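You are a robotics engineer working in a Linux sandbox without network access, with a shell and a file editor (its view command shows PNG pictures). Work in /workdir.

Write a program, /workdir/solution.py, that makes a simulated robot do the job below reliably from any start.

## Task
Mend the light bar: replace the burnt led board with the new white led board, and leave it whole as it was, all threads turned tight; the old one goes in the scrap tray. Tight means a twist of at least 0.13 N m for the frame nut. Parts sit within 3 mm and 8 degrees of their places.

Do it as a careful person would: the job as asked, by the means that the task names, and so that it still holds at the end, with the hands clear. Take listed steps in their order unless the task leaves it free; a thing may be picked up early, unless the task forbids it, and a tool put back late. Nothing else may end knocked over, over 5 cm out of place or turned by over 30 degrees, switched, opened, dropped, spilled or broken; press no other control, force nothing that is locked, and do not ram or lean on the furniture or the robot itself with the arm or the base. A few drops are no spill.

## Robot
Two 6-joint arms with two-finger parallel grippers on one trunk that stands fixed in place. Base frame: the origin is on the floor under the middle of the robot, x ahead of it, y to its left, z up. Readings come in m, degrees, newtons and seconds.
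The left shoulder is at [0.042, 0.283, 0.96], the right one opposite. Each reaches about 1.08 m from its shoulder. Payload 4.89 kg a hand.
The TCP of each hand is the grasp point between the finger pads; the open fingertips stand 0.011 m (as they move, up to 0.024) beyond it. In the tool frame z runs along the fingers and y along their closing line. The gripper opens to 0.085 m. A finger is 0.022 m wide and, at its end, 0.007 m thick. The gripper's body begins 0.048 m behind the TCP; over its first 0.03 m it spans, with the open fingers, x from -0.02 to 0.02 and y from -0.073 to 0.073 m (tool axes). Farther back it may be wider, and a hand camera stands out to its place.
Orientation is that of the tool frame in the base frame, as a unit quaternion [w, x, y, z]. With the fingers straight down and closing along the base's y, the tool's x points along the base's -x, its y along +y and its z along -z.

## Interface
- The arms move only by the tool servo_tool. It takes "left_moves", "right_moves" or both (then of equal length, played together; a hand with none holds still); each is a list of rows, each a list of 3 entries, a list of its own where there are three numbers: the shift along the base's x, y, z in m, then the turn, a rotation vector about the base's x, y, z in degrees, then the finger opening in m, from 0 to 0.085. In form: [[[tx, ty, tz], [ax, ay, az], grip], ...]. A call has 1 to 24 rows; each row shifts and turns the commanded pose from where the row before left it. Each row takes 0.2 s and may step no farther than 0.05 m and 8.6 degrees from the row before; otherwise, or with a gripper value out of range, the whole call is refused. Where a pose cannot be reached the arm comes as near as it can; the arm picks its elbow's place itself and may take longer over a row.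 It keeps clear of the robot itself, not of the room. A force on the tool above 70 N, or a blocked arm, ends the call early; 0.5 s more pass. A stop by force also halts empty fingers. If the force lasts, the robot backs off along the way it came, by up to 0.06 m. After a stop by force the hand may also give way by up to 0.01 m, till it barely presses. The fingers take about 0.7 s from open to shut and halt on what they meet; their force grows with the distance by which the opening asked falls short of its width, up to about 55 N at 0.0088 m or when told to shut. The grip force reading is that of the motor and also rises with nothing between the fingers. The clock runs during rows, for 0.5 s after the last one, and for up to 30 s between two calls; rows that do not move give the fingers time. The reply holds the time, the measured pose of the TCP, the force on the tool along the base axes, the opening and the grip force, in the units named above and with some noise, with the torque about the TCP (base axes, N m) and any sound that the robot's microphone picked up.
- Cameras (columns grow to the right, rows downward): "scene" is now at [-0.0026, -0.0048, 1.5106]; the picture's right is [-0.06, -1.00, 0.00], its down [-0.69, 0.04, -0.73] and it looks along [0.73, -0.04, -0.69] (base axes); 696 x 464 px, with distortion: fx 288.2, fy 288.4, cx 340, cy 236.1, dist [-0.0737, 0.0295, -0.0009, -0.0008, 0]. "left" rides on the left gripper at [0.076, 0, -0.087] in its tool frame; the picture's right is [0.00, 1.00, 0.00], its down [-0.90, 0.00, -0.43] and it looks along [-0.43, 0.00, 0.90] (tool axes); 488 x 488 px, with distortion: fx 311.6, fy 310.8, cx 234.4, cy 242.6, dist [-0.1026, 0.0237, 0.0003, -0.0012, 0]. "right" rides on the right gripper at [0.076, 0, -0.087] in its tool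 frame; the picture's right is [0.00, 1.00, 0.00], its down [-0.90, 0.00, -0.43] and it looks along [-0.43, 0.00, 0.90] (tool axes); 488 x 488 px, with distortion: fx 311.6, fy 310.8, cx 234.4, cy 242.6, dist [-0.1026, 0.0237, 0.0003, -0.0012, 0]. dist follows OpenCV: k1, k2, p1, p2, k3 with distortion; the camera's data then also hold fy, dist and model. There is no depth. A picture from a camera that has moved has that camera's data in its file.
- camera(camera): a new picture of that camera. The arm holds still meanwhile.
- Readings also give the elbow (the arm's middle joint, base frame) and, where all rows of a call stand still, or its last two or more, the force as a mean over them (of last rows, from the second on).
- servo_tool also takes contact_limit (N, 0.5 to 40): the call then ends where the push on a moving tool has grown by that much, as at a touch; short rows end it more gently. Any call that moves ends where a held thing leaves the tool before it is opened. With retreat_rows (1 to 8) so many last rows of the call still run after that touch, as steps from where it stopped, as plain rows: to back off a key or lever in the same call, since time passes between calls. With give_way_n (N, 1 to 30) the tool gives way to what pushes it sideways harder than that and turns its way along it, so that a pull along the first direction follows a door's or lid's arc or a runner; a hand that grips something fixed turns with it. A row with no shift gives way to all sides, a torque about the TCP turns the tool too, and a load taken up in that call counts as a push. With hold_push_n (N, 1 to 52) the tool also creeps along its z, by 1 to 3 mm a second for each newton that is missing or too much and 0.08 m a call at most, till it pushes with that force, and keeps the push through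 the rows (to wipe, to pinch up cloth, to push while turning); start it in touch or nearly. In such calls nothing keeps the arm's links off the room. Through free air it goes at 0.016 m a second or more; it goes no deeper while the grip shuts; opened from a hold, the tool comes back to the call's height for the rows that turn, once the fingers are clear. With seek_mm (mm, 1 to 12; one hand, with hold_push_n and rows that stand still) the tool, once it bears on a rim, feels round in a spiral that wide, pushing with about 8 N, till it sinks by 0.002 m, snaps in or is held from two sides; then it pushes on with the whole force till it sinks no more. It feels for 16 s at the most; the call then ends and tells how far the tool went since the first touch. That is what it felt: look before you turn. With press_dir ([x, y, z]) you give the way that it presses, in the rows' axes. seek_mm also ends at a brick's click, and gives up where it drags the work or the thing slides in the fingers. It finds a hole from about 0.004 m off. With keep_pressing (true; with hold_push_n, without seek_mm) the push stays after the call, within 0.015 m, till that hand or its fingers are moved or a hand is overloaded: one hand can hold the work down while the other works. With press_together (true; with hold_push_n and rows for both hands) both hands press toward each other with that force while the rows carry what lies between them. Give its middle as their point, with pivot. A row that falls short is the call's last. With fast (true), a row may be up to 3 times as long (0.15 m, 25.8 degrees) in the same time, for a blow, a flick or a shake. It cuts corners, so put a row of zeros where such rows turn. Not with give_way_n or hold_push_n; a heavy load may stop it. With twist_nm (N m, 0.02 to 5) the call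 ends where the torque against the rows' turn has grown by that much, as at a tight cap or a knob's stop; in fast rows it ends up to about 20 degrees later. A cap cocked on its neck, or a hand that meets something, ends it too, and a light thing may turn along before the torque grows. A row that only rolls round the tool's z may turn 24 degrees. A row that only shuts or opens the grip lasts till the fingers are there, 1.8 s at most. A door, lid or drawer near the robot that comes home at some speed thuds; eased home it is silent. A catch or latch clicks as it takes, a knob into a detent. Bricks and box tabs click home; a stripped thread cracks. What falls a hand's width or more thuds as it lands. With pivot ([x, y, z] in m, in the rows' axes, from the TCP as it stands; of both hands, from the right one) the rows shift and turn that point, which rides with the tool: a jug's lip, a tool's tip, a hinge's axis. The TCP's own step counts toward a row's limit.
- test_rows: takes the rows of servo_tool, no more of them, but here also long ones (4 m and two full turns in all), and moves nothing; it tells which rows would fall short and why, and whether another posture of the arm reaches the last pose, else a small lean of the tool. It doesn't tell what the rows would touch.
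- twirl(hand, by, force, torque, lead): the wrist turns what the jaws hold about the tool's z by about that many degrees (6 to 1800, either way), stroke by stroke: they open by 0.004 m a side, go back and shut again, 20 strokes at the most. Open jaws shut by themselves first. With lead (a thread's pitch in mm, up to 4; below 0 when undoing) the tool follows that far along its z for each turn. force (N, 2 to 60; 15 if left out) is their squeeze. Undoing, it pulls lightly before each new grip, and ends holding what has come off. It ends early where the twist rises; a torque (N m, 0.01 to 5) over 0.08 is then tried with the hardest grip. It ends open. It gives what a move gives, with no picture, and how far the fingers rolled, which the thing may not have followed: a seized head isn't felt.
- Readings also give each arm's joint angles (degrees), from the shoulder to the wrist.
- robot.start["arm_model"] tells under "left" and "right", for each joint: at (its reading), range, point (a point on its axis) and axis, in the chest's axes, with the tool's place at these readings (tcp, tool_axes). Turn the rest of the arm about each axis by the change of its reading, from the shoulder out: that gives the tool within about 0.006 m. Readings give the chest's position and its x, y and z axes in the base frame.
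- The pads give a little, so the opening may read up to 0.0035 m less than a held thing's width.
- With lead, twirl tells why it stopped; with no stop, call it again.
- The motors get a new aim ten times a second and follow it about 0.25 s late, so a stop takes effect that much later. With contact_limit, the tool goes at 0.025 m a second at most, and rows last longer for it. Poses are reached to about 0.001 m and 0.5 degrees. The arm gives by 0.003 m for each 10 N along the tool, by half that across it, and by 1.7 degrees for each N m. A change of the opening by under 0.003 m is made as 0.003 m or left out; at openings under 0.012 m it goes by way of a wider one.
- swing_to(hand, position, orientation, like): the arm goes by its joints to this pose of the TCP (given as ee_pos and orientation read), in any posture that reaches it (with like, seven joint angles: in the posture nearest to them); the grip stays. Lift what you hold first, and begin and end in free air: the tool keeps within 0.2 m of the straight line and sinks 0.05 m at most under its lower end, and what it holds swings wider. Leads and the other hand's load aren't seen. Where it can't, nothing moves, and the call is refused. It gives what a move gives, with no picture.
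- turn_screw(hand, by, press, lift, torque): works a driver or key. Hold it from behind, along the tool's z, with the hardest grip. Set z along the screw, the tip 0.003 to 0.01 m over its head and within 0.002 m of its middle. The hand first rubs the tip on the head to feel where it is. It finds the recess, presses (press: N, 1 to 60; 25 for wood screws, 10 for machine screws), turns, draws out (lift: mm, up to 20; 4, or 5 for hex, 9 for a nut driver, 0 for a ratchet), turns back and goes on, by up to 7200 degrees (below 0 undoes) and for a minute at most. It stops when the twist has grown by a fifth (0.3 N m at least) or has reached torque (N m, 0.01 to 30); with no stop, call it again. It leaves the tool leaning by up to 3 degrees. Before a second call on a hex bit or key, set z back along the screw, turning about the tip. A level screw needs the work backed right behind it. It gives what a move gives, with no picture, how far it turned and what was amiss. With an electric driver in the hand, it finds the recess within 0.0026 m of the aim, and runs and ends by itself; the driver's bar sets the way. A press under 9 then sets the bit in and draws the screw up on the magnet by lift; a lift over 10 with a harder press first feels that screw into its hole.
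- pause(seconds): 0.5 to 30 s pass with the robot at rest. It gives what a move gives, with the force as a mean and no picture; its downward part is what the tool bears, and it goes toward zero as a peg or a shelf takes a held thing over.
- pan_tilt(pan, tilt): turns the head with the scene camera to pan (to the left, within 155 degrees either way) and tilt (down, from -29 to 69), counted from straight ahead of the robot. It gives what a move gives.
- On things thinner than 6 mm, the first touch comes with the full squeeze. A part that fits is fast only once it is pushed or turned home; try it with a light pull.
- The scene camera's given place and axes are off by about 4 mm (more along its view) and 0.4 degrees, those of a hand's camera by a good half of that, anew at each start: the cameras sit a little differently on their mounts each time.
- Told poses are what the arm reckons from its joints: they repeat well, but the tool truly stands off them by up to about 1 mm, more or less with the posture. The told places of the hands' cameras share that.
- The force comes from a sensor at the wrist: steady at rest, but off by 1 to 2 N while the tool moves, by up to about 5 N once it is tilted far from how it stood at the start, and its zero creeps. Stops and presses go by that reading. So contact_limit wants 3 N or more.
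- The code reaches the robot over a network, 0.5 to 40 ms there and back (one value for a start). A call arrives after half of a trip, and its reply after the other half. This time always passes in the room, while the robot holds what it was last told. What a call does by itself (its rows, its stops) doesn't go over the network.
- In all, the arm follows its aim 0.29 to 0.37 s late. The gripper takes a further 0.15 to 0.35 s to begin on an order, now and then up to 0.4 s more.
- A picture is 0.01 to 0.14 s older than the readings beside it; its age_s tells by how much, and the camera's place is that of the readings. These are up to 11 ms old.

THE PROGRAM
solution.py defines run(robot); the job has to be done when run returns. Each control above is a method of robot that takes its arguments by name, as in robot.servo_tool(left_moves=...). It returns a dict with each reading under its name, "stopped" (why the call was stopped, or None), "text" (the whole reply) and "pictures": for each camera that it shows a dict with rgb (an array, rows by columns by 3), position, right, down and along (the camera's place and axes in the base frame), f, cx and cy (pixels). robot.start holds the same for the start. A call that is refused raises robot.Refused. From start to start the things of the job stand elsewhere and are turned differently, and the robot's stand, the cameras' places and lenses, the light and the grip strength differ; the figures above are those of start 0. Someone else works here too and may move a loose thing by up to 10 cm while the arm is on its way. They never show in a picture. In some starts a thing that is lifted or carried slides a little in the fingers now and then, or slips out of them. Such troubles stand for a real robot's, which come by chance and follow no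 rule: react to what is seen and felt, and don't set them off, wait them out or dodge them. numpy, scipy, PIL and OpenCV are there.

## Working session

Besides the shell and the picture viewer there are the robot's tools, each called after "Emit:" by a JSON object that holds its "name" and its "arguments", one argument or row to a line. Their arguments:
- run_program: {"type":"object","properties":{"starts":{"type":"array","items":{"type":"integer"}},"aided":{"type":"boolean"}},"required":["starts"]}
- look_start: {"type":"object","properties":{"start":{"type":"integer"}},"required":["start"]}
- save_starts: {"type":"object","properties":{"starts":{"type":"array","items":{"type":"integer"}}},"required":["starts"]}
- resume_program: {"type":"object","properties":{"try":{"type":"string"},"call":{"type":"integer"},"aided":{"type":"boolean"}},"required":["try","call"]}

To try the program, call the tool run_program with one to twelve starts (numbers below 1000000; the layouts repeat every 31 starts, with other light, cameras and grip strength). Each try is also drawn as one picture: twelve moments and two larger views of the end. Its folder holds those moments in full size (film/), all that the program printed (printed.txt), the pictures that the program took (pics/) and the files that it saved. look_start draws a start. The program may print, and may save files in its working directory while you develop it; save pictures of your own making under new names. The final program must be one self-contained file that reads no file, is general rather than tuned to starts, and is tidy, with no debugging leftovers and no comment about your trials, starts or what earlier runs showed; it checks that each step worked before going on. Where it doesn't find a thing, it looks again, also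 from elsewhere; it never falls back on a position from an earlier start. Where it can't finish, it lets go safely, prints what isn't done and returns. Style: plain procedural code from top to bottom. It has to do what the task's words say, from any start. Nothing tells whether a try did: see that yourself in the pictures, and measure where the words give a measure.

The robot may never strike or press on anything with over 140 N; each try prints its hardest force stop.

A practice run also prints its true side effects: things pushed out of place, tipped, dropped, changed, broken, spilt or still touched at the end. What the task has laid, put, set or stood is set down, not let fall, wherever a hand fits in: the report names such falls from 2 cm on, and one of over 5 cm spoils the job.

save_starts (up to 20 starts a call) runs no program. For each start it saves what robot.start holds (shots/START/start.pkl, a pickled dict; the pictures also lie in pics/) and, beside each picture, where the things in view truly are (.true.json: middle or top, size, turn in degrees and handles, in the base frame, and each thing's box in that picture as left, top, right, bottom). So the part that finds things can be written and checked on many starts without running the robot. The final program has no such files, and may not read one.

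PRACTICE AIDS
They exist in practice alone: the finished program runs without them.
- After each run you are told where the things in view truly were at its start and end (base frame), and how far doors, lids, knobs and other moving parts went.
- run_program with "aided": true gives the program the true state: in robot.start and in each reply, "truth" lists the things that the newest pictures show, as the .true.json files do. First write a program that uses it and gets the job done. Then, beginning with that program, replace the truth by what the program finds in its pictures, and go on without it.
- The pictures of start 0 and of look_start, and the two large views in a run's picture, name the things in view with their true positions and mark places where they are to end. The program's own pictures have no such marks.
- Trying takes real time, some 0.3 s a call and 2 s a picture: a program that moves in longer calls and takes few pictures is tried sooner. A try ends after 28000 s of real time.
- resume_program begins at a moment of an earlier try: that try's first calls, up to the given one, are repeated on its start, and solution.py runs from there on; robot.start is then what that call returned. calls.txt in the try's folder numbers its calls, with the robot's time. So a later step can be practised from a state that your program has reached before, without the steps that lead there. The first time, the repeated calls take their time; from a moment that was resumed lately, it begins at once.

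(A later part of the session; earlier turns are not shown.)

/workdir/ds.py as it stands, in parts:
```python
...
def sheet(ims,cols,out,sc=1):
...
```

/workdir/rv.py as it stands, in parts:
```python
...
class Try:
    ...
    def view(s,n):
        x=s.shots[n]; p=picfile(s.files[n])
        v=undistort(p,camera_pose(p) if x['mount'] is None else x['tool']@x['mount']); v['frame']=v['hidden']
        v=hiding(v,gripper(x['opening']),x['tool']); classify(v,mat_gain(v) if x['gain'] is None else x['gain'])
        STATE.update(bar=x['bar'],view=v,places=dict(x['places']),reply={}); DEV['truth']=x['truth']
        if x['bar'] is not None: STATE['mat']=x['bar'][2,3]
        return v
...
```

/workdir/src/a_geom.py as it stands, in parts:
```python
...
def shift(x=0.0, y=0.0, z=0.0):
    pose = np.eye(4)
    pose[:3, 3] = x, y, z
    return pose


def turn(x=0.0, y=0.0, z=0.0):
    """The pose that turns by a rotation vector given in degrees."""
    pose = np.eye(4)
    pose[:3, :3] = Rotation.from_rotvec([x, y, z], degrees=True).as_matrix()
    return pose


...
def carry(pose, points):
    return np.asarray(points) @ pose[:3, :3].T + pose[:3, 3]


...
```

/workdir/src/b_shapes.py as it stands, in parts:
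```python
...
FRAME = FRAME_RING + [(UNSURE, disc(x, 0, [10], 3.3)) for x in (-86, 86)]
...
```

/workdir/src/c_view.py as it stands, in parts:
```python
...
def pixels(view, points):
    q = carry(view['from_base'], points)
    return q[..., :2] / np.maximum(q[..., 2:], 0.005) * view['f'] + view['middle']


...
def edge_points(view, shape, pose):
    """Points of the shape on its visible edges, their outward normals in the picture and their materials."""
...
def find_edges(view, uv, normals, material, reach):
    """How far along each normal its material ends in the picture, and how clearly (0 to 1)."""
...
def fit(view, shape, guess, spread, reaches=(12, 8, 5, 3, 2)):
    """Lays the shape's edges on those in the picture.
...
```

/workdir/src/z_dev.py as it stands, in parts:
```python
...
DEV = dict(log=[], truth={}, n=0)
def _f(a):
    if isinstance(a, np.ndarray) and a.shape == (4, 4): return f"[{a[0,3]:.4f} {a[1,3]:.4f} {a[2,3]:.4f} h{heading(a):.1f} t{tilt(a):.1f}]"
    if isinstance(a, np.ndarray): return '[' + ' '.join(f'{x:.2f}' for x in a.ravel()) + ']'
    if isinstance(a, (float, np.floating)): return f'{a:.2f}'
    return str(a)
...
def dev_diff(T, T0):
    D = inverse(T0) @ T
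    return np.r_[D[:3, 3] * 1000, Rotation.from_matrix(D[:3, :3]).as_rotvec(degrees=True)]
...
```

```bash
cd /workdir && cat rv.py && cat ds.py && ls runs && ls runs/017_start1 && grep -v '       \. ' runs/017_start1/log.txt | cut -c1-190 | head -150; nproc
```

```text
"""Replays views of a try offline: from rv import *; S=Try('runs/017_start1'); v=S.view(n)"""
import glob,os,re,pickle,json
from ds import sheet,picfile
for f in sorted(glob.glob('/workdir/src/[a-y]_*.py')): exec(open(f).read())
_src=open('/workdir/src/z_dev.py').read(); exec(_src[:_src.index('class Counter')])
np.set_printoptions(precision=2,suppress=True,linewidth=170)
def dev(*a): print(' '.join(_f(x) for x in a))
class Try:
    def __init__(s,d):
        s.d=d; s.shots=pickle.load(open(d+'/shots.pkl','rb'))
        fs=[f for f in sorted(glob.glob(d+'/pics/*.png'),key=lambda f:int(os.path.basename(f).split('_')[0])) if not os.path.basename(f).startswith('000') and 'scene' not in f]
        s.files=dict(zip(sorted(s.shots),fs))
    def view(s,n):
        x=s.shots[n]; p=picfile(s.files[n])
        v=undistort(p,camera_pose(p) if x['mount'] is None else x['tool']@x['mount']); v['frame']=v['hidden']
        v=hiding(v,gripper(x['opening']),x['tool']); classify(v,mat_gain(v) if x['gain'] is None else x['gain'])
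        STATE.update(bar=x['bar'],view=v,places=dict(x['places']),reply={}); DEV['truth']=x['truth']
        if x['bar'] is not None: STATE['mat']=x['bar'][2,3]
        return v
def overlay(v,shape,T,reach=3,sc=2,crop=True):
    im=(255*(v['rgb']/255)**.7).astype(np.uint8); im=cv2.resize(im,None,fx=sc,fy=sc,interpolation=cv2.INTER_CUBIC)
    P,n,m=edge_points(v,shape,T); uv=pixels(v,carry(T,P))
    if len(P)==0: return im
    o,c=find_edges(v,uv,n,m,reach)
    for p,nn,oo,cc in zip(uv,n,o,c):
        q=tuple(np.round((p+.5)*sc-.5).astype(int)); col=(0,255,0) if cc>.3 and abs(oo)<1.3 else (255,0,255) if cc>.3 else (0,0,255)
        cv2.circle(im,q,1,col,-1)
    if crop:
        a=np.maximum((uv.min(0)-15)*sc,0).astype(int); b=((uv.max(0)+15)*sc).astype(int); im=im[a[1]:b[1],a[0]:b[0]]
    return im
PAL=np.array([(90,140,255),(0,0,0),(255,255,255),(255,0,0),(255,255,0),(255,128,0),(170,140,90)],np.float32)
def classes(v):
    L=v['likely'][:7]; return (np.einsum('kij,kc->ijc',L,PAL)+(1-L.sum(0))[...,None]*[0,200,0]).clip(0,255).astype(np.uint8)
import pickle,glob,json,numpy as np
from PIL import Image
def load(s): return pickle.load(open(f'runs/016_start{s}/data.pkl','rb'))
STARTS=[0,1,5,14,21,27,28,22]
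def picfile(f):
    j=json.load(open(f.replace('.png','.json')))
    j['rgb']=np.array(Image.open(f).convert('RGB'))
    return j
def sheet(ims,cols,out,sc=1):
    import cv2
    ims=[cv2.resize(i,None,fx=sc,fy=sc,interpolation=cv2.INTER_AREA if sc<1 else cv2.INTER_CUBIC) if sc!=1 else i for i in ims]
    h=max(i.shape[0] for i in ims); w=max(i.shape[1] for i in ims)
    rows=(len(ims)+cols-1)//cols
    M=np.zeros((h*rows,w*cols,3),np.uint8)
    for k,i in enumerate(ims): M[(k//cols)*h:(k//cols)*h+i.shape[0],(k%cols)*w:(k%cols)*w+i.shape[1]]=i
    Image.fromarray(M).save(out)
002_start1
004_start0
005_start0
006_start0
007_start0
008_start0
009_start0
010_start0
011_start0
012_start12
012_start13
012_start43
013_start13
014_start13
015_start13
016_start0
016_start1
016_start14
016_start21
016_start22
016_start27
016_start28
016_start5
017_start1
calls.txt
film
film.png
log.txt
pics
printed.txt
shots.pkl
solution.py
#6 10.4 bar 0.80 [0.7691 0.0397 0.7572 h90.1 t0.0]
#10 18.6 calibrate right 0.96 [-2.10 1.53 1.78 0.00 -0.00 -0.00] [1.14 1.10 1.11]
#14 25.7 calibrate left 0.98 [-0.11 0.88 0.82 0.00 0.00 -0.00] [0.93 0.93 0.96]
#17 29.6 measure bar 0.83 0.97 [0.7700 0.0393 0.7586 h90.1 t0.0] err [-0.02 -0.69 -1.45] dyaw 0.1 tilt 0
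#17 29.6 free left nut [0.7018 0.1242 0.7586 h90.1 t0.0] 0.99
#17 29.6 grasp left nut left 0.00 70.86 85.81
#20 33.7 sight left nut 0.93 0.99 1.00 [0.7699 0.1255 0.7916 h-22.6 t0.0] err [-0.09 -0.54 -0.89] dyaw 67.4 tilt 0
#53 216.5 sight left nut 0.97 0.99 0.93 [0.7015 0.1246 0.8059 h-24.6 t1.7] err [-0.15 -0.51 -0.59] dyaw -54.6 tilt 0
#53 216.5    slid [-0.19 -0.05 0.59 0.01 1.52 0.00]
#55 220.3 lowered 0.66 [0.17 0.26 -0.67 0.12 -0.03 -0.16]
#59 224.4 sight left nut 0.95 0.99 1.00 [0.7018 0.1238 0.7591 h-25.5 t0.9] err [-0.14 -1.00 -0.43] dyaw -55.5 tilt 0
#59 224.4 free right nut [0.7021 -0.0478 0.7586 h90.1 t0.0] 1.00
#59 224.4 grasp right nut left 0.00 47.73 65.49
#62 227.8 sight right nut 0.90 0.99 1.00 [0.7701 -0.0465 0.7917 h-33.3 t0.0] err [0.13 -0.47 -0.84] dyaw 56.7 tilt 0
#95 410.7 sight right nut 1.00 0.99 0.91 [0.7023 -0.0481 0.8060 h-36.1 t1.4] err [-0.44 -0.25 -0.53] dyaw -73.1 tilt 0
#95 410.7    slid [0.31 -0.05 0.66 0.01 1.33 0.00]
#97 414.6 lowered 0.64 [-0.53 0.33 -0.63 -0.25 0.20 0.02]
#101 418.8 sight right nut 0.95 0.99 1.00 [0.7023 -0.0478 0.7592 h-36.2 t0.7] err [-0.69 0.34 -0.34] dyaw -73.2 tilt 0
#104 423.1 free frame [0.6746 0.2792 0.7586 h90.1 t0.0] 1.00
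#104 423.1 grasp frame left 0.00 62.26 101.08
#107 428.3 sight frame 0.80 0.84 1.00 [0.7697 0.0389 0.7855 h90.0 t2.0] err [-0.27 -0.26 2.54] dyaw 0.0 tilt 0
#114 440.1 sight frame 0.84 0.85 0.98 [0.6743 0.2787 0.8032 h90.1 t1.3] err [0.31 -0.14 0.24] dyaw 0.1 tilt 2
#114 440.1    slid [-0.03 0.03 -2.36 -0.04 1.50 0.47]
#116 444.0 lowered 1.49 [0.27 -0.48 -1.48 0.11 -0.04 0.42]
#120 448.4 sight frame 0.83 0.84 1.00 [0.6739 0.2797 0.7597 h89.5 t0.4] err [-0.09 -0.31 -0.25] dyaw -0.5 tilt 0
#120 448.4 free diffuser [0.6746 0.2792 0.7586 h90.1 t0.0] 0.63
#123 453.5 free diffuser [0.7246 0.2792 0.7586 h90.1 t0.0] 0.88
#123 453.5 free diffuser [0.7746 0.2793 0.7586 h90.1 t0.0] 0.98
#123 453.5 grasp diffuser left 0.00 62.12 81.41
#126 458.9 sight diffuser 0.96 0.98 1.00 [0.7692 0.0395 0.7793 h90.1 t0.2] err [-0.81 0.44 -0.73] dyaw 0.1 tilt 0
#133 470.7 sight diffuser 0.98 0.98 0.87 [0.7747 0.2790 0.8056 h90.2 t0.3] err [-0.36 -0.02 -0.38] dyaw 0.2 tilt 0
#133 470.7    slid [0.06 0.24 0.34 0.02 -0.28 -0.01]
#135 474.6 lowered 0.86 [-0.30 -0.26 -0.86 -0.23 0.20 -0.07]
#139 478.9 sight diffuser 1.00 0.99 1.00 [0.7742 0.2792 0.7593 h90.1 t0.2] err [-0.79 0.14 -0.66] dyaw 0.1 tilt 0
#139 478.9 search tray
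#143 487.8 sight tray 0.86 0.95 1.00 [0.7723 -0.2165 0.7581 h89.5 t4.3] err [1.26 -1.24 -1.89] dyaw -0.5 tilt 0
#143 487.8 grasp burnt board right 0.00 50.65 78.58
#146 494.0 sight burnt board 0.93 0.85 0.95 [0.7696 0.0389 0.7655 h90.3 t0.3] err [-0.41 -0.03 -1.04] dyaw 0.3 tilt 0
#153 506.7 sight burnt board 1.00 0.92 0.73 [0.7724 -0.2164 0.8045 h89.5 t0.9] err [0.46 -0.37 -1.04] dyaw -0.5 tilt 0
#153 506.7    slid [-0.13 -0.19 -1.04 1.02 0.08 -0.07]
#153 506.7 sight tray 0.62 0.85 0.44 [0.7722 -0.2152 0.7588 h89.6 t4.3] err [1.12 0.07 -1.19] dyaw -0.4 tilt 0
#155 511.9 lowered 0.53 [-0.15 0.42 -0.52 0.31 0.22 0.16]
#159 516.2 sight burnt board 0.90 0.92 0.97 [0.7726 -0.2151 0.7628 h89.6 t3.8] err [1.04 -0.09 -1.68] dyaw -0.4 tilt 0
#159 516.2 search white board
#159 516.2 sight white board 0.90 0.95 0.46 [0.6591 -0.1342 0.7637 h109.3 t4.1] err [0.10 0.28 -1.77] dyaw 0.3 tilt 4
#159 516.2 grasp white board right 0.00 92.77 50.65
#162 521.8 sight white board 0.98 0.93 0.84 [0.6590 -0.1345 0.7642 h109.5 t4.6] err [0.04 0.00 -1.29] dyaw 0.5 tilt 4
#169 533.8 sight white board 0.87 0.94 0.72 [0.7703 0.0395 0.8054 h90.3 t0.3] err [0.23 -0.51 -1.06] dyaw 0.3 tilt 1
#169 533.8    slid [-0.17 -0.35 -0.16 -0.09 0.22 -0.07]
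#169 533.8 measure bar 0.89 0.94 [0.7701 0.0388 0.7587 h90.4 t0.0] err [0.12 -0.18 -1.27] dyaw 0.4 tilt 0
#172 535.9 sight white board 0.87 0.94 0.72 [0.7702 0.0395 0.8054 h90.7 t0.4] err [0.21 -0.49 -1.14] dyaw -0.3 tilt 1
#172 535.9    slid [0.01 0.01 0.02 -0.05 0.06 -0.02]
#174 540.8 lowered 0.62 [0.06 0.27 -0.62 0.06 -0.26 -0.32]
#176 541.8 sight white board 0.84 0.84 0.70 [0.7701 0.0389 0.7658 h90.7 t0.1] err [0.05 -0.08 -0.67] dyaw -0.3 tilt 1
#176 541.8    slid [-0.04 0.03 0.07 0.23 0.09 0.03]
#176 541.8    seated? white board [-0.44 0.99 0.56 1.20] 0.11 0.08
#180 546.2 sight white board 0.87 0.84 0.95 [0.7696 0.0382 0.7653 h90.7 t0.4] err [-0.37 -0.74 -1.21] dyaw -0.3 tilt 0
#180 546.2    seated? white board [0.10 1.07 0.91 0.06] -0.59 0.38
#180 546.2 measure bar 0.85 0.82 [0.7699 0.0382 0.7588 h90.6 t0.0] err [-0.09 -0.75 -1.18] dyaw 0.6 tilt 0
#180 546.2 grasp diffuser left 0.00 81.22 61.99
#184 555.8 sight diffuser 0.99 0.99 1.00 [0.7741 0.2793 0.7595 h90.2 t0.4] err [-0.86 0.24 -0.47] dyaw 0.2 tilt 0
#191 568.1 sight diffuser 0.96 0.95 0.89 [0.6949 0.0375 0.8047 h90.7 t0.5] err [0.02 -0.41 -0.28] dyaw -0.3 tilt 0
#191 568.1    slid [0.11 0.10 -0.66 -0.08 -0.07 -0.11]
#191 568.1 measure bar 0.92 0.92 [0.7695 0.0391 0.7591 h90.2 t0.1] err [-0.47 0.08 -0.89] dyaw 0.2 tilt 0
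#194 571.0 sight diffuser 0.97 0.97 0.88 [0.7701 0.0394 0.8053 h90.3 t0.2] err [0.14 0.40 -0.69] dyaw 0.3 tilt 1
#194 571.0    slid [0.01 -0.02 0.09 -0.04 -0.02 0.00]
#196 575.5 lowered 0.49 [-0.23 0.83 -0.49 0.04 0.09 -0.06]
#198 576.5 sight diffuser 0.91 0.95 0.88 [0.7704 0.0391 0.7797 h90.2 t0.4] err [-0.56 0.05 -0.30] dyaw 0.2 tilt 0
#198 576.5    slid [0.02 -0.00 -0.01 0.00 -0.10 -0.00]
#198 576.5    seated? diffuser [-1.00 0.09 -0.84 1.07] 0.01 0.35
#202 580.9 sight diffuser 0.95 0.98 1.00 [0.7700 0.0392 0.7794 h90.2 t0.4] err [0.05 0.16 -0.62] dyaw 0.2 tilt 0
#202 580.9    seated? diffuser [-0.56 -0.06 -0.40 0.60] 0.10 0.38
#202 580.9 measure bar 0.96 0.95 [0.7699 0.0393 0.7592 h90.2 t0.0] err [-0.07 0.35 -0.81] dyaw 0.2 tilt 0
#202 580.9 grasp frame left 0.00 101.27 62.25
#205 585.5 sight frame 0.77 0.90 1.00 [0.6741 0.2799 0.7597 h89.6 t0.4] err [0.05 -0.12 -0.33] dyaw -0.4 tilt 0
#212 598.0 sight frame 0.75 0.84 0.96 [0.6947 0.0389 0.8056 h90.3 t0.1] err [-0.33 -0.06 -0.40] dyaw 0.3 tilt 0
#212 598.0    slid [-0.63 0.05 0.40 -0.04 -0.06 -0.13]
#212 598.0 measure bar 0.72 0.91 [0.7709 0.0397 0.7582 h90.1 t0.0] err [0.91 0.70 -1.79] dyaw 0.1 tilt 0
#215 600.9 sight frame 0.70 0.94 0.96 [0.7700 0.0394 0.8053 h90.3 t0.5] err [0.01 -0.57 0.31] dyaw 0.3 tilt 0
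#215 600.9    slid [-0.01 0.03 0.01 0.10 -0.03 0.01]
#218 606.2 lowered 1.80 [0.42 -0.57 -1.80 0.22 0.10 -0.18]
#220 607.2 sight frame 0.57 0.87 0.96 [0.7701 0.0400 0.7833 h90.2 t0.2] err [0.11 0.02 0.31] dyaw 0.2 tilt 0
#220 607.2    slid [0.01 -0.04 0.00 -0.04 0.05 -0.03]
#220 607.2    seated? frame [0.69 2.27 0.89 1.94] 0.30 0.19
#224 611.5 sight frame 0.70 0.84 1.00 [0.7695 0.0403 0.7835 h90.2 t1.8] err [-0.36 0.29 0.53] dyaw 0.2 tilt 0
#224 611.5    seated? frame [1.31 1.53 1.55 3.10] 0.63 1.85
#224 611.5 grasp frame left 0.00 62.49 62.09
#227 614.0 sight frame 0.68 0.84 1.00 [0.7695 0.0401 0.7836 h90.2 t3.1] err [-0.27 0.09 0.62] dyaw 0.2 tilt 0
#234 624.2 sight frame 0.75 0.87 0.98 [0.6963 0.0393 0.8048 h90.2 t0.5] err [0.29 -0.66 -0.19] dyaw 0.2 tilt 3
#234 624.2    slid [0.30 -0.18 -0.58 -0.16 0.19 0.16]
#234 624.2 measure bar 0.68 0.91 [0.7714 0.0395 0.7575 h90.2 t0.0] err [1.38 0.53 -2.48] dyaw 0.2 tilt 0
#237 627.1 sight frame 0.69 0.92 0.98 [0.7716 0.0392 0.8054 h90.2 t0.5] err [-0.44 -0.73 0.40] dyaw 0.2 tilt 3
#237 627.1    slid [0.04 0.02 -0.01 -0.07 -0.07 -0.00]
#240 630.7 lowered 15.18 [-0.42 -0.57 -15.18 -0.31 -0.36 0.04]
#242 631.7 sight frame 0.54 0.92 0.98 [0.7711 0.0392 0.7954 h90.0 t0.9] err [0.04 0.31 -0.58] dyaw 0.0 tilt 3
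#242 631.7    slid [0.30 -0.08 -0.48 -0.02 0.45 -0.15]
#242 631.7    seated? frame [0.58 16.02 0.04 13.78] -0.29 0.87
#246 635.9 sight frame 0.80 0.89 0.97 [0.6974 0.0392 0.8060 h90.2 t0.6] err [0.39 -0.86 -0.03] dyaw 0.2 tilt 2
#246 635.9    slid [-0.33 0.03 0.54 -0.18 -0.43 0.15]
#246 635.9 measure bar 0.70 0.93 [0.7726 0.0397 0.7572 h89.9 t0.0] err [1.61 -0.35 -2.82] dyaw -0.1 tilt 0
#249 638.8 sight frame 0.62 0.94 0.96 [0.7730 0.0401 0.8056 h89.5 t0.2] err [-0.00 0.12 -0.36] dyaw -0.5 tilt 2
#249 638.8    slid [0.03 0.04 -0.03 -0.07 -0.04 -0.02]
#252 642.4 lowered 17.66 [0.25 -0.40 -17.66 0.23 0.14 -0.07]
#254 643.4 sight frame 0.53 0.93 0.97 [0.7725 0.0398 0.7986 h89.9 t0.4] err [-0.52 -0.16 0.57] dyaw -0.1 tilt 2
#254 643.4    slid [0.01 -0.01 0.53 -0.07 0.41 -0.05]
#254 643.4    seated? frame [0.12 18.87 0.20 17.91] 0.16 0.42
#258 647.5 sight frame 0.79 0.89 0.97 [0.6983 0.0398 0.8049 h90.0 t0.6] err [0.28 -0.28 -0.14] dyaw -0.0 tilt 2
#258 647.5    slid [-0.03 -0.02 -0.51 -0.18 -0.43 0.06]
#258 647.5 measure bar 0.69 0.93 [0.7728 0.0396 0.7575 h89.8 t0.0] err [1.80 -0.39 -2.49] dyaw -0.2 tilt 0
#261 650.4 sight frame 0.63 0.92 0.96 [0.7737 0.0399 0.8051 h89.5 t0.5] err [-0.32 -0.10 0.06] dyaw -0.5 tilt 2
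#261 650.4    slid [0.06 0.01 -0.10 -0.12 0.03 -0.01]
#264 654.1 lowered 17.65 [0.13 -0.13 -17.65 -0.14 -0.19 -0.03]
#266 655.1 sight frame 0.51 0.95 0.97 [0.7729 0.0396 0.7987 h89.9 t0.1] err [-0.14 -0.41 0.70] dyaw -0.1 tilt 2
#266 655.1    slid [-0.04 0.01 0.44 -0.12 -0.25 -0.04]
#266 655.1    seated? frame [-0.28 18.11 0.16 18.26] -0.02 0.08
#270 659.0 sight frame 0.80 0.90 0.96 [0.6981 0.0399 0.8052 h89.5 t0.3] err [0.06 -0.17 0.19] dyaw 0.5 tilt 2
#270 659.0    slid [0.06 -0.01 -0.31 -0.17 -0.24 -0.00]
#270 659.0 measure bar 0.70 0.92 [0.7726 0.0400 0.7570 h89.8 t0.0] err [1.63 -0.04 -2.99] dyaw -0.2 tilt 0
#273 661.9 sight frame 0.69 0.92 0.97 [0.7736 0.0400 0.8055 h89.4 t0.3] err [-0.46 -0.03 0.48] dyaw 0.4 tilt 2
#273 661.9    slid [0.03 0.02 -0.10 -0.07 0.07 -0.01]
#276 666.0 lowered 17.18 [-0.05 -0.52 -17.17 0.07 0.47 0.38]
#278 667.0 sight frame 0.53 0.95 0.97 [0.7723 0.0403 0.7970 h89.5 t0.3] err [0.33 0.29 0.01] dyaw -0.5 tilt 1
#278 667.0    slid [0.15 -0.05 -0.18 -0.09 0.24 -0.13]
#278 667.0    seated? frame [0.83 16.80 -0.17 17.21] 0.35 0.27
#283 672.4 sight frame 0.79 0.84 1.00 [0.7708 0.0404 0.7838 h89.8 t1.0] err [-0.23 0.34 0.80] dyaw -0.2 tilt 0
#283 672.4    seated? frame [1.89 2.57 1.78 5.03] 0.46 0.95
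#283 672.4 grasp frame left 0.00 61.15 61.75
#286 674.9 sight frame 0.61 0.81 1.00 [0.7708 0.0390 0.7917 h90.4 t10.3] err [0.64 -0.70 8.65] dyaw 0.4 tilt 0
#286 674.9 grasp frame left 5.00 47.23 58.60
#289 677.9 sight frame 0.71 0.86 1.00 [0.7702 0.0386 0.7854 h89.9 t12.3] err [0.30 -1.41 2.31] dyaw -0.1 tilt 0
#294 685.9 grasp frame left 0.00 45.79 61.75
#297 688.2 sight frame 0.66 0.87 1.00 [0.7688 0.0390 0.7865 h89.5 t14.3] err [1.02 -1.12 3.32] dyaw -0.5 tilt 0
#302 696.1 grasp frame left 0.00 41.42 61.75
#305 698.4 sight frame 0.64 0.88 1.00 [0.7678 0.0391 0.7861 h89.7 t16.4] err [1.20 -0.97 2.87] dyaw -0.3 tilt 0
#310 706.4 grasp frame left 0.00 38.25 61.75
#313 708.7 sight frame 0.62 0.85 1.00 [0.7676 0.0391 0.7867 h89.8 t15.5] err [0.94 -0.87 3.56] dyaw -0.2 tilt 0
#318 716.9 grasp frame left 0.00 39.83 61.75
#321 719.2 sight frame 0.62 0.86 1.00 [0.7676 0.0391 0.7857 h89.8 t18.1] err [1.16 -0.85 2.49] dyaw -0.2 tilt 0
2
```

```bash
cd /workdir && cat > t8.py <<'E'
from rv import *
S=Try('runs/017_start1')
ims=[]
for n in (107,120,205,224):
    v=S.view(n)
    im=(255*(v['rgb']/255)**.55).astype(np.uint8)
    ims.append(im[100:420,20:530])
    print(n,[ (t['name'],t['centre'],t['yaw'],t.get('size')) for t in DEV['truth'] if 'frame' in t['name']])
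sheet(ims,2,'o.png',1.8)
E
python3 t8.py
```

```text
107 [('clamp frame', [0.77, 0.039, 0.788], -90.0, [0.2, 0.056, 0.01]), ('frame nut', [0.702, 0.125, 0.77], 30.0, [0.021, 0.02, 0.021]), ('frame nut', [0.703, -0.048, 0.77], 37.0, [0.021, 0.02, 0.021])]
120 [('clamp frame', [0.674, 0.28, 0.765], -90.0, [0.2, 0.056, 0.01]), ('frame nut', [0.702, 0.125, 0.77], 30.0, [0.021, 0.02, 0.021]), ('frame nut', [0.703, -0.048, 0.77], 37.0, [0.021, 0.02, 0.021])]
205 [('clamp frame', [0.674, 0.28, 0.765], -90.0, [0.2, 0.056, 0.01]), ('frame nut', [0.702, 0.125, 0.77], 30.0, [0.021, 0.02, 0.021]), ('frame nut', [0.703, -0.048, 0.77], 37.0, [0.021, 0.02, 0.021])]
224 [('clamp frame', [0.77, 0.04, 0.788], -90.0, [0.2, 0.056, 0.01]), ('frame nut', [0.702, 0.125, 0.77], 30.0, [0.021, 0.02, 0.021]), ('frame nut', [0.703, -0.048, 0.77], 37.0, [0.021, 0.02, 0.021])]
```

View /workdir/o.png

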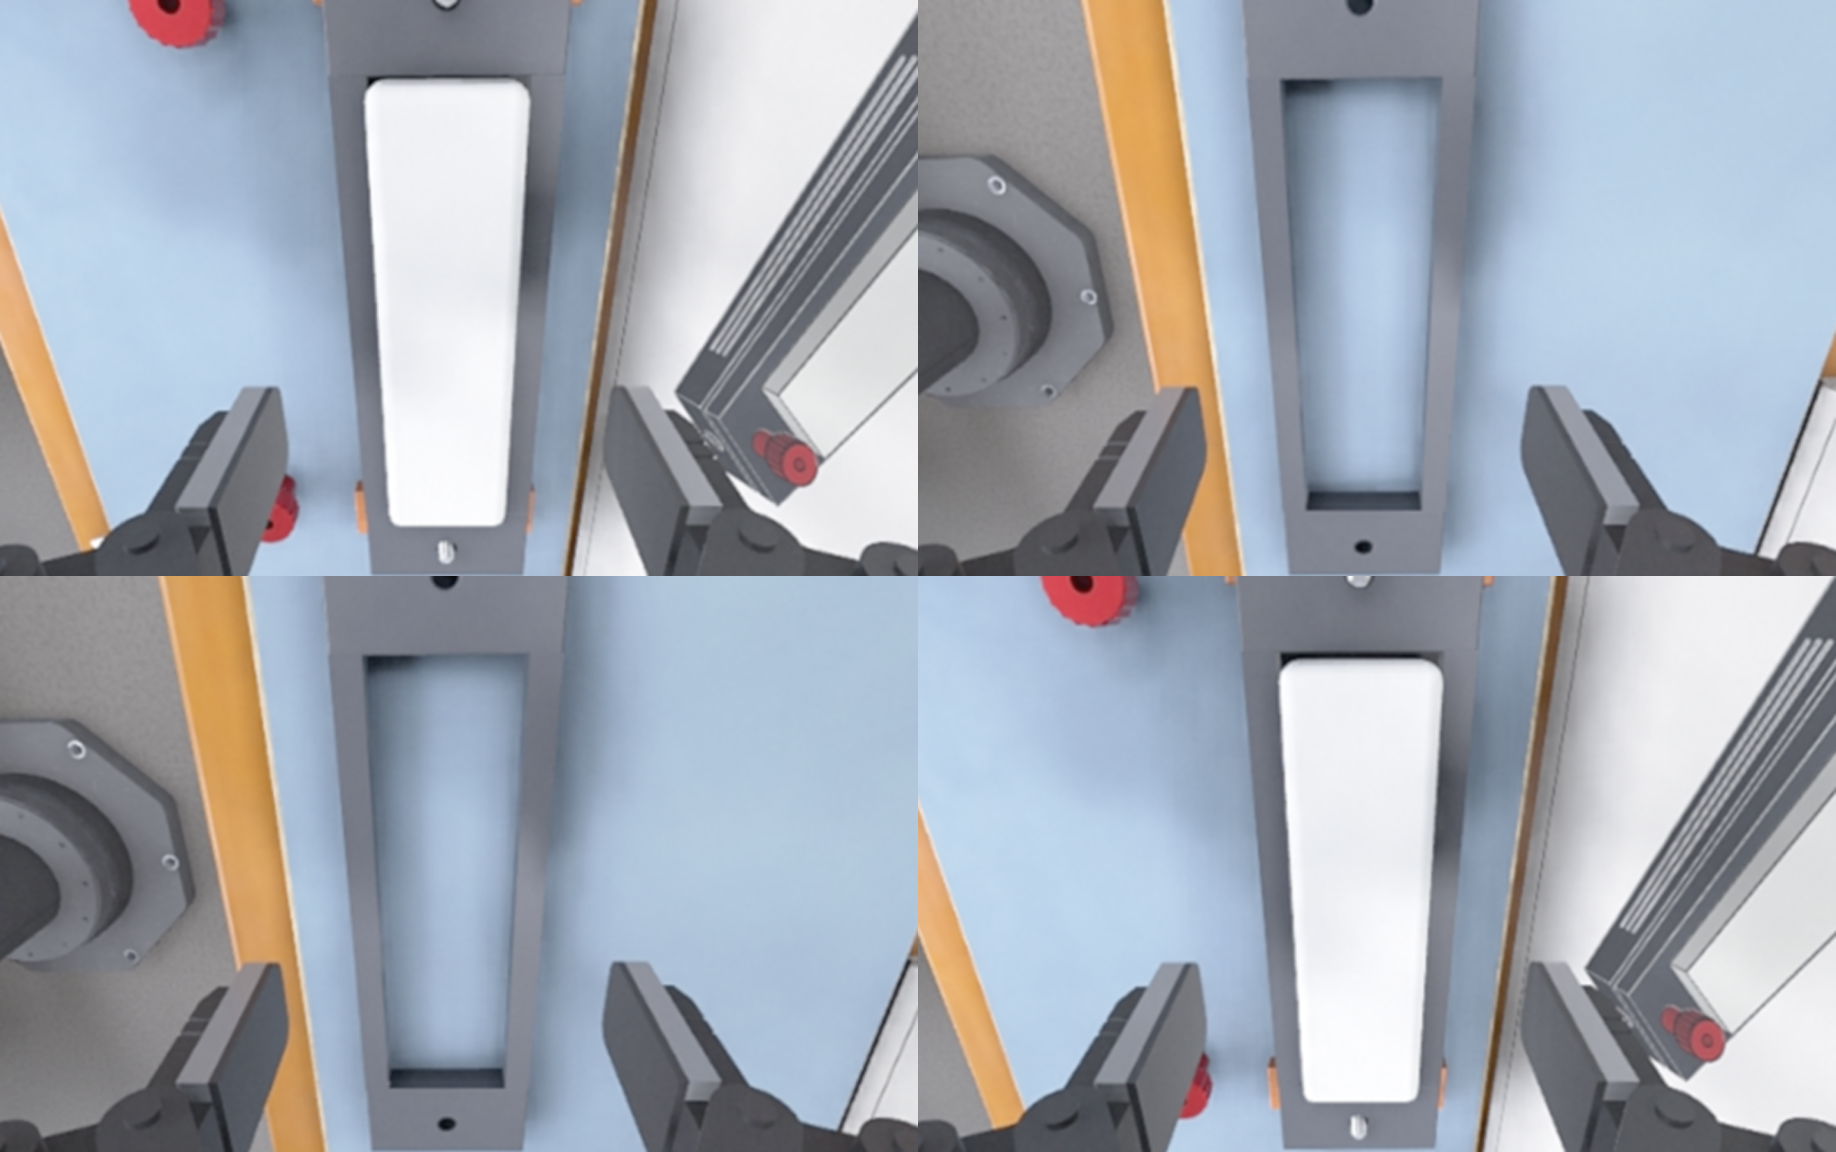

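```bash
cd /workdir && cat > t8.py <<'E'
from rv import *
S=Try('runs/017_start1')
def resid(v,shape,T,groups):
    P,n,m=edge_points(v,shape,T); uv=pixels(v,carry(T,P)); o,c=find_edges(v,uv,n,m,3)
    depth=carry(v['from_base'],carry(T,P))[:,2]; mm=o*depth/v['f']*1000; P=P*1000
    for name,sel in groups:
        s=sel(P)
        if s.sum(): 
            g=s&(c>.3); print(f'   {name:16s} n={s.sum():3d} clear={g.sum():3d} z={P[s,2].mean():.1f} off={np.median(mm[g]) if g.sum() else np.nan:.2f}')
G=[]
for s in (-1,1):
    G+=[(f'rail out {s}',lambda P,s=s:(abs(P[:,0])<67)&(P[:,1]*s>27)),(f'block+ side {s}',lambda P,s=s:(P[:,0]>71)&(P[:,0]<99)&(P[:,1]*s>27)),(f'block- side {s}',lambda P,s=s:(P[:,0]<-71)&(P[:,0]>-99)&(P[:,1]*s>27)),
     (f'win side {s}',lambda P,s=s:(abs(P[:,0])<67)&(abs(P[:,1]*s-20)<1)),(f'win end {s}',lambda P,s=s:(abs(P[:,0]*s-69)<1)&(abs(P[:,1])<19)),(f'end {s}',lambda P,s=s:(P[:,0]*s>99.5)&(abs(P[:,1])<26))]
for n in (120,205,114):
    v=S.view(n)
    t=[t for t in DEV['truth'] if t['name']=='clamp frame'][0]
    T=shift(*t['centre'])@shift(z=-.005)@turn(z=90)
    T2,sh=fit(v,FRAME,T,(3,3,0.01,.01,.01,2)); print(n,sh,_f(T2),dev_diff(T2,T)); resid(v,FRAME,T2,G)
E
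python3 t8.py
```

```text
Traceback (most recent call last):
  File "/workdir/t8.py", line 18, in <module>
    T2,sh=fit(v,FRAME,T,(3,3,0.01,.01,.01,2)); print(n,sh,_f(T2),dev_diff(T2,T)); resid(v,FRAME,T2,G)
                                                          ^^
NameError: name '_f' is not defined. Did you mean: 'f'?
```

```bash
cd /workdir && echo "fmt=_f" >> rv.py && sed -i 's/_f(T2)/fmt(T2)/' t8.py && python3 t8.py
```

```text
120 0.8095238095238095 [0.6739 0.2798 0.7600 h89.5 t0.0] [-0.22  0.06 -0.    0.   -0.   -0.53]
   rail out -1      n= 79 clear= 49 z=10.0 off=-0.03
   block+ side -1   n= 25 clear= 25 z=10.0 off=0.08
   block- side -1   n= 11 clear= 10 z=10.0 off=0.00
   win side -1      n= 77 clear= 76 z=0.0 off=0.07
   win end -1       n= 19 clear= 16 z=0.0 off=0.21
   end -1           n= 26 clear= 26 z=10.0 off=-0.67
   rail out 1       n= 79 clear= 79 z=10.0 off=0.05
   block+ side 1    n= 26 clear= 26 z=10.0 off=-0.23
   block- side 1    n= 11 clear= 11 z=10.0 off=-0.44
   win side 1       n= 77 clear= 60 z=0.0 off=0.09
   win end 1        n= 28 clear= 12 z=10.0 off=-0.24
   end 1            n= 43 clear= 43 z=10.0 off=-0.03
205 0.7627118644067796 [0.6741 0.2799 0.7600 h89.6 t0.0] [-0.07 -0.08 -0.   -0.   -0.   -0.42]
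   rail out -1      n= 81 clear= 31 z=10.0 off=-0.07
   block+ side -1   n= 26 clear= 25 z=10.0 off=0.00
   block- side -1   n= 10 clear= 10 z=10.0 off=-0.16
   win side -1      n= 77 clear= 76 z=0.0 off=0.07
   win end -1       n= 19 clear= 17 z=0.0 off=0.15
   end -1           n= 26 clear= 26 z=10.0 off=-0.68
   rail out 1       n= 80 clear= 80 z=10.0 off=0.03
   block+ side 1    n= 26 clear= 26 z=10.0 off=-0.37
   block- side 1    n= 10 clear= 10 z=10.0 off=-0.43
   win side 1       n= 78 clear= 57 z=0.0 off=0.10
   win end 1        n= 28 clear=  5 z=10.0 off=-0.16
   end 1            n= 45 clear= 43 z=10.0 off=-0.10
114 0.5494137353433836 [0.6744 0.2785 0.8030 h90.5 t0.0] [-0.52 -0.43 -0.    0.    0.    0.49]
   rail out -1      n= 77 clear= 77 z=10.0 off=-0.06
   block+ side -1   n= 39 clear= 39 z=10.0 off=-0.18
   block- side -1   n=  8 clear=  8 z=10.0 off=-0.24
   win side -1      n= 98 clear= 63 z=0.0 off=-0.17
   win end -1       n= 24 clear= 24 z=0.0 off=-1.49
   rail out 1       n= 79 clear= 79 z=10.0 off=-0.02
   block+ side 1    n= 38 clear=  0 z=10.0 off=nan
   block- side 1    n=  8 clear=  8 z=10.0 off=0.88
   win side 1       n= 98 clear= 52 z=0.0 off=-0.63
   win end 1        n= 39 clear= 39 z=10.0 off=-0.61
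   end 1            n= 66 clear= 66 z=10.0 off=-0.09
```

```bash
cd /workdir && cat > t9.py <<'E'
from rv import *
S=Try('runs/017_start1')
ims=[]
for n in (146,162,169,180):
    v=S.view(n)
    im=(255*(v['rgb']/255)**.8).astype(np.uint8)
    ims.append(im[60:400,20:530])
sheet(ims,2,'o.png',1.8)
print(json.dumps(DEV['truth'])[:2500])
E
python3 t9.py; ls start0 start0/pics
```

```text
[{"name": "white led board", "centre": [0.77, 0.039, 0.773], "size": [0.134, 0.04, 0.013], "yaw": -89.0, "tilt": 0, "foot_top_z": [0.766, 0.779]}, {"name": "opal diffuser", "centre": [0.775, 0.279, 0.771], "size": [0.192, 0.05, 0.022], "yaw": -90.0, "tilt": 0, "foot_top_z": [0.76, 0.782]}, {"name": "clamp frame", "centre": [0.674, 0.28, 0.765], "size": [0.2, 0.056, 0.01], "yaw": -90.0, "tilt": 0, "foot_top_z": [0.76, 0.77]}, {"name": "frame nut", "centre": [0.702, 0.125, 0.77], "size": [0.021, 0.02, 0.021], "yaw": 30.0, "tilt": 0, "foot_top_z": [0.76, 0.781]}, {"name": "frame nut", "centre": [0.703, -0.048, 0.77], "size": [0.021, 0.02, 0.021], "yaw": 37.0, "tilt": 0, "foot_top_z": [0.76, 0.781]}, {"name": "burnt led board", "centre": [0.772, -0.215, 0.771], "size": [0.134, 0.04, 0.013], "yaw": -90.0, "tilt": 0, "foot_top_z": [0.764, 0.777]}, {"name": "lightbar scrap", "top": [0.772, -0.215, 0.764], "size": [0.174, 0.079], "yaw": -90.0}, {"name": "light bar housing", "centre": [0.77, 0.039, 0.779], "size": [0.2, 0.056, 0.038], "yaw": -90.0, "tilt": 0, "foot_top_z": [0.76, 0.798]}, {"name": "light bar board", "centre": [0.725, 0.04, 0.759], "size": [0.74, 0.2, 0.018], "yaw": -90.0, "tilt": 0, "foot_top_z": [0.75, 0.768]}, {"name": "light bar leaflet", "centre": [0.926, 0.04, 0.883], "size": [0.42, 0.193, 0.265], "yaw": -90.0, "tilt": 0, "foot_top_z": [0.75, 1.015]}, {"name": "scrap tray",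 "centre": [0.772, -0.215, 0.773], "size": [0.18, 0.085, 0.026], "yaw": -90.0, "tilt": 0, "foot_top_z": [0.76, 0.786]}, {"name": "sticky notes", "centre": [0.92, 0.31, 0.755], "size": [0.076, 0.076, 0.01], "yaw": -97.0, "tilt": 0, "foot_top_z": [0.75, 0.76]}, {"name": "computer mouse", "centre": [1.0, -0.235, 0.769], "size": [0.063, 0.112, 0.038], "yaw": -84.0, "tilt": 0, "foot_top_z": [0.75, 0.788]}, {"name": "stylus", "centre": [0.916, -0.35, 0.753], "size": [0.112, 0.007, 0.006], "yaw": -78.0, "tilt": 0, "foot_top_z": [0.749, 0.756]}, {"name": "mug", "centre": [0.93, 0.45, 0.797], "size": [0.116, 0.078, 0.095], "yaw": -30.0, "tilt": 0, "foot_top_z": [0.75, 0.845], "handles": [[0.977, 0.423, 0.805]]}]
start0:
pics

start0/pics:
000_left.json
000_left.png
000_right.json
000_right.png
000_scene.json
000_scene.png
```

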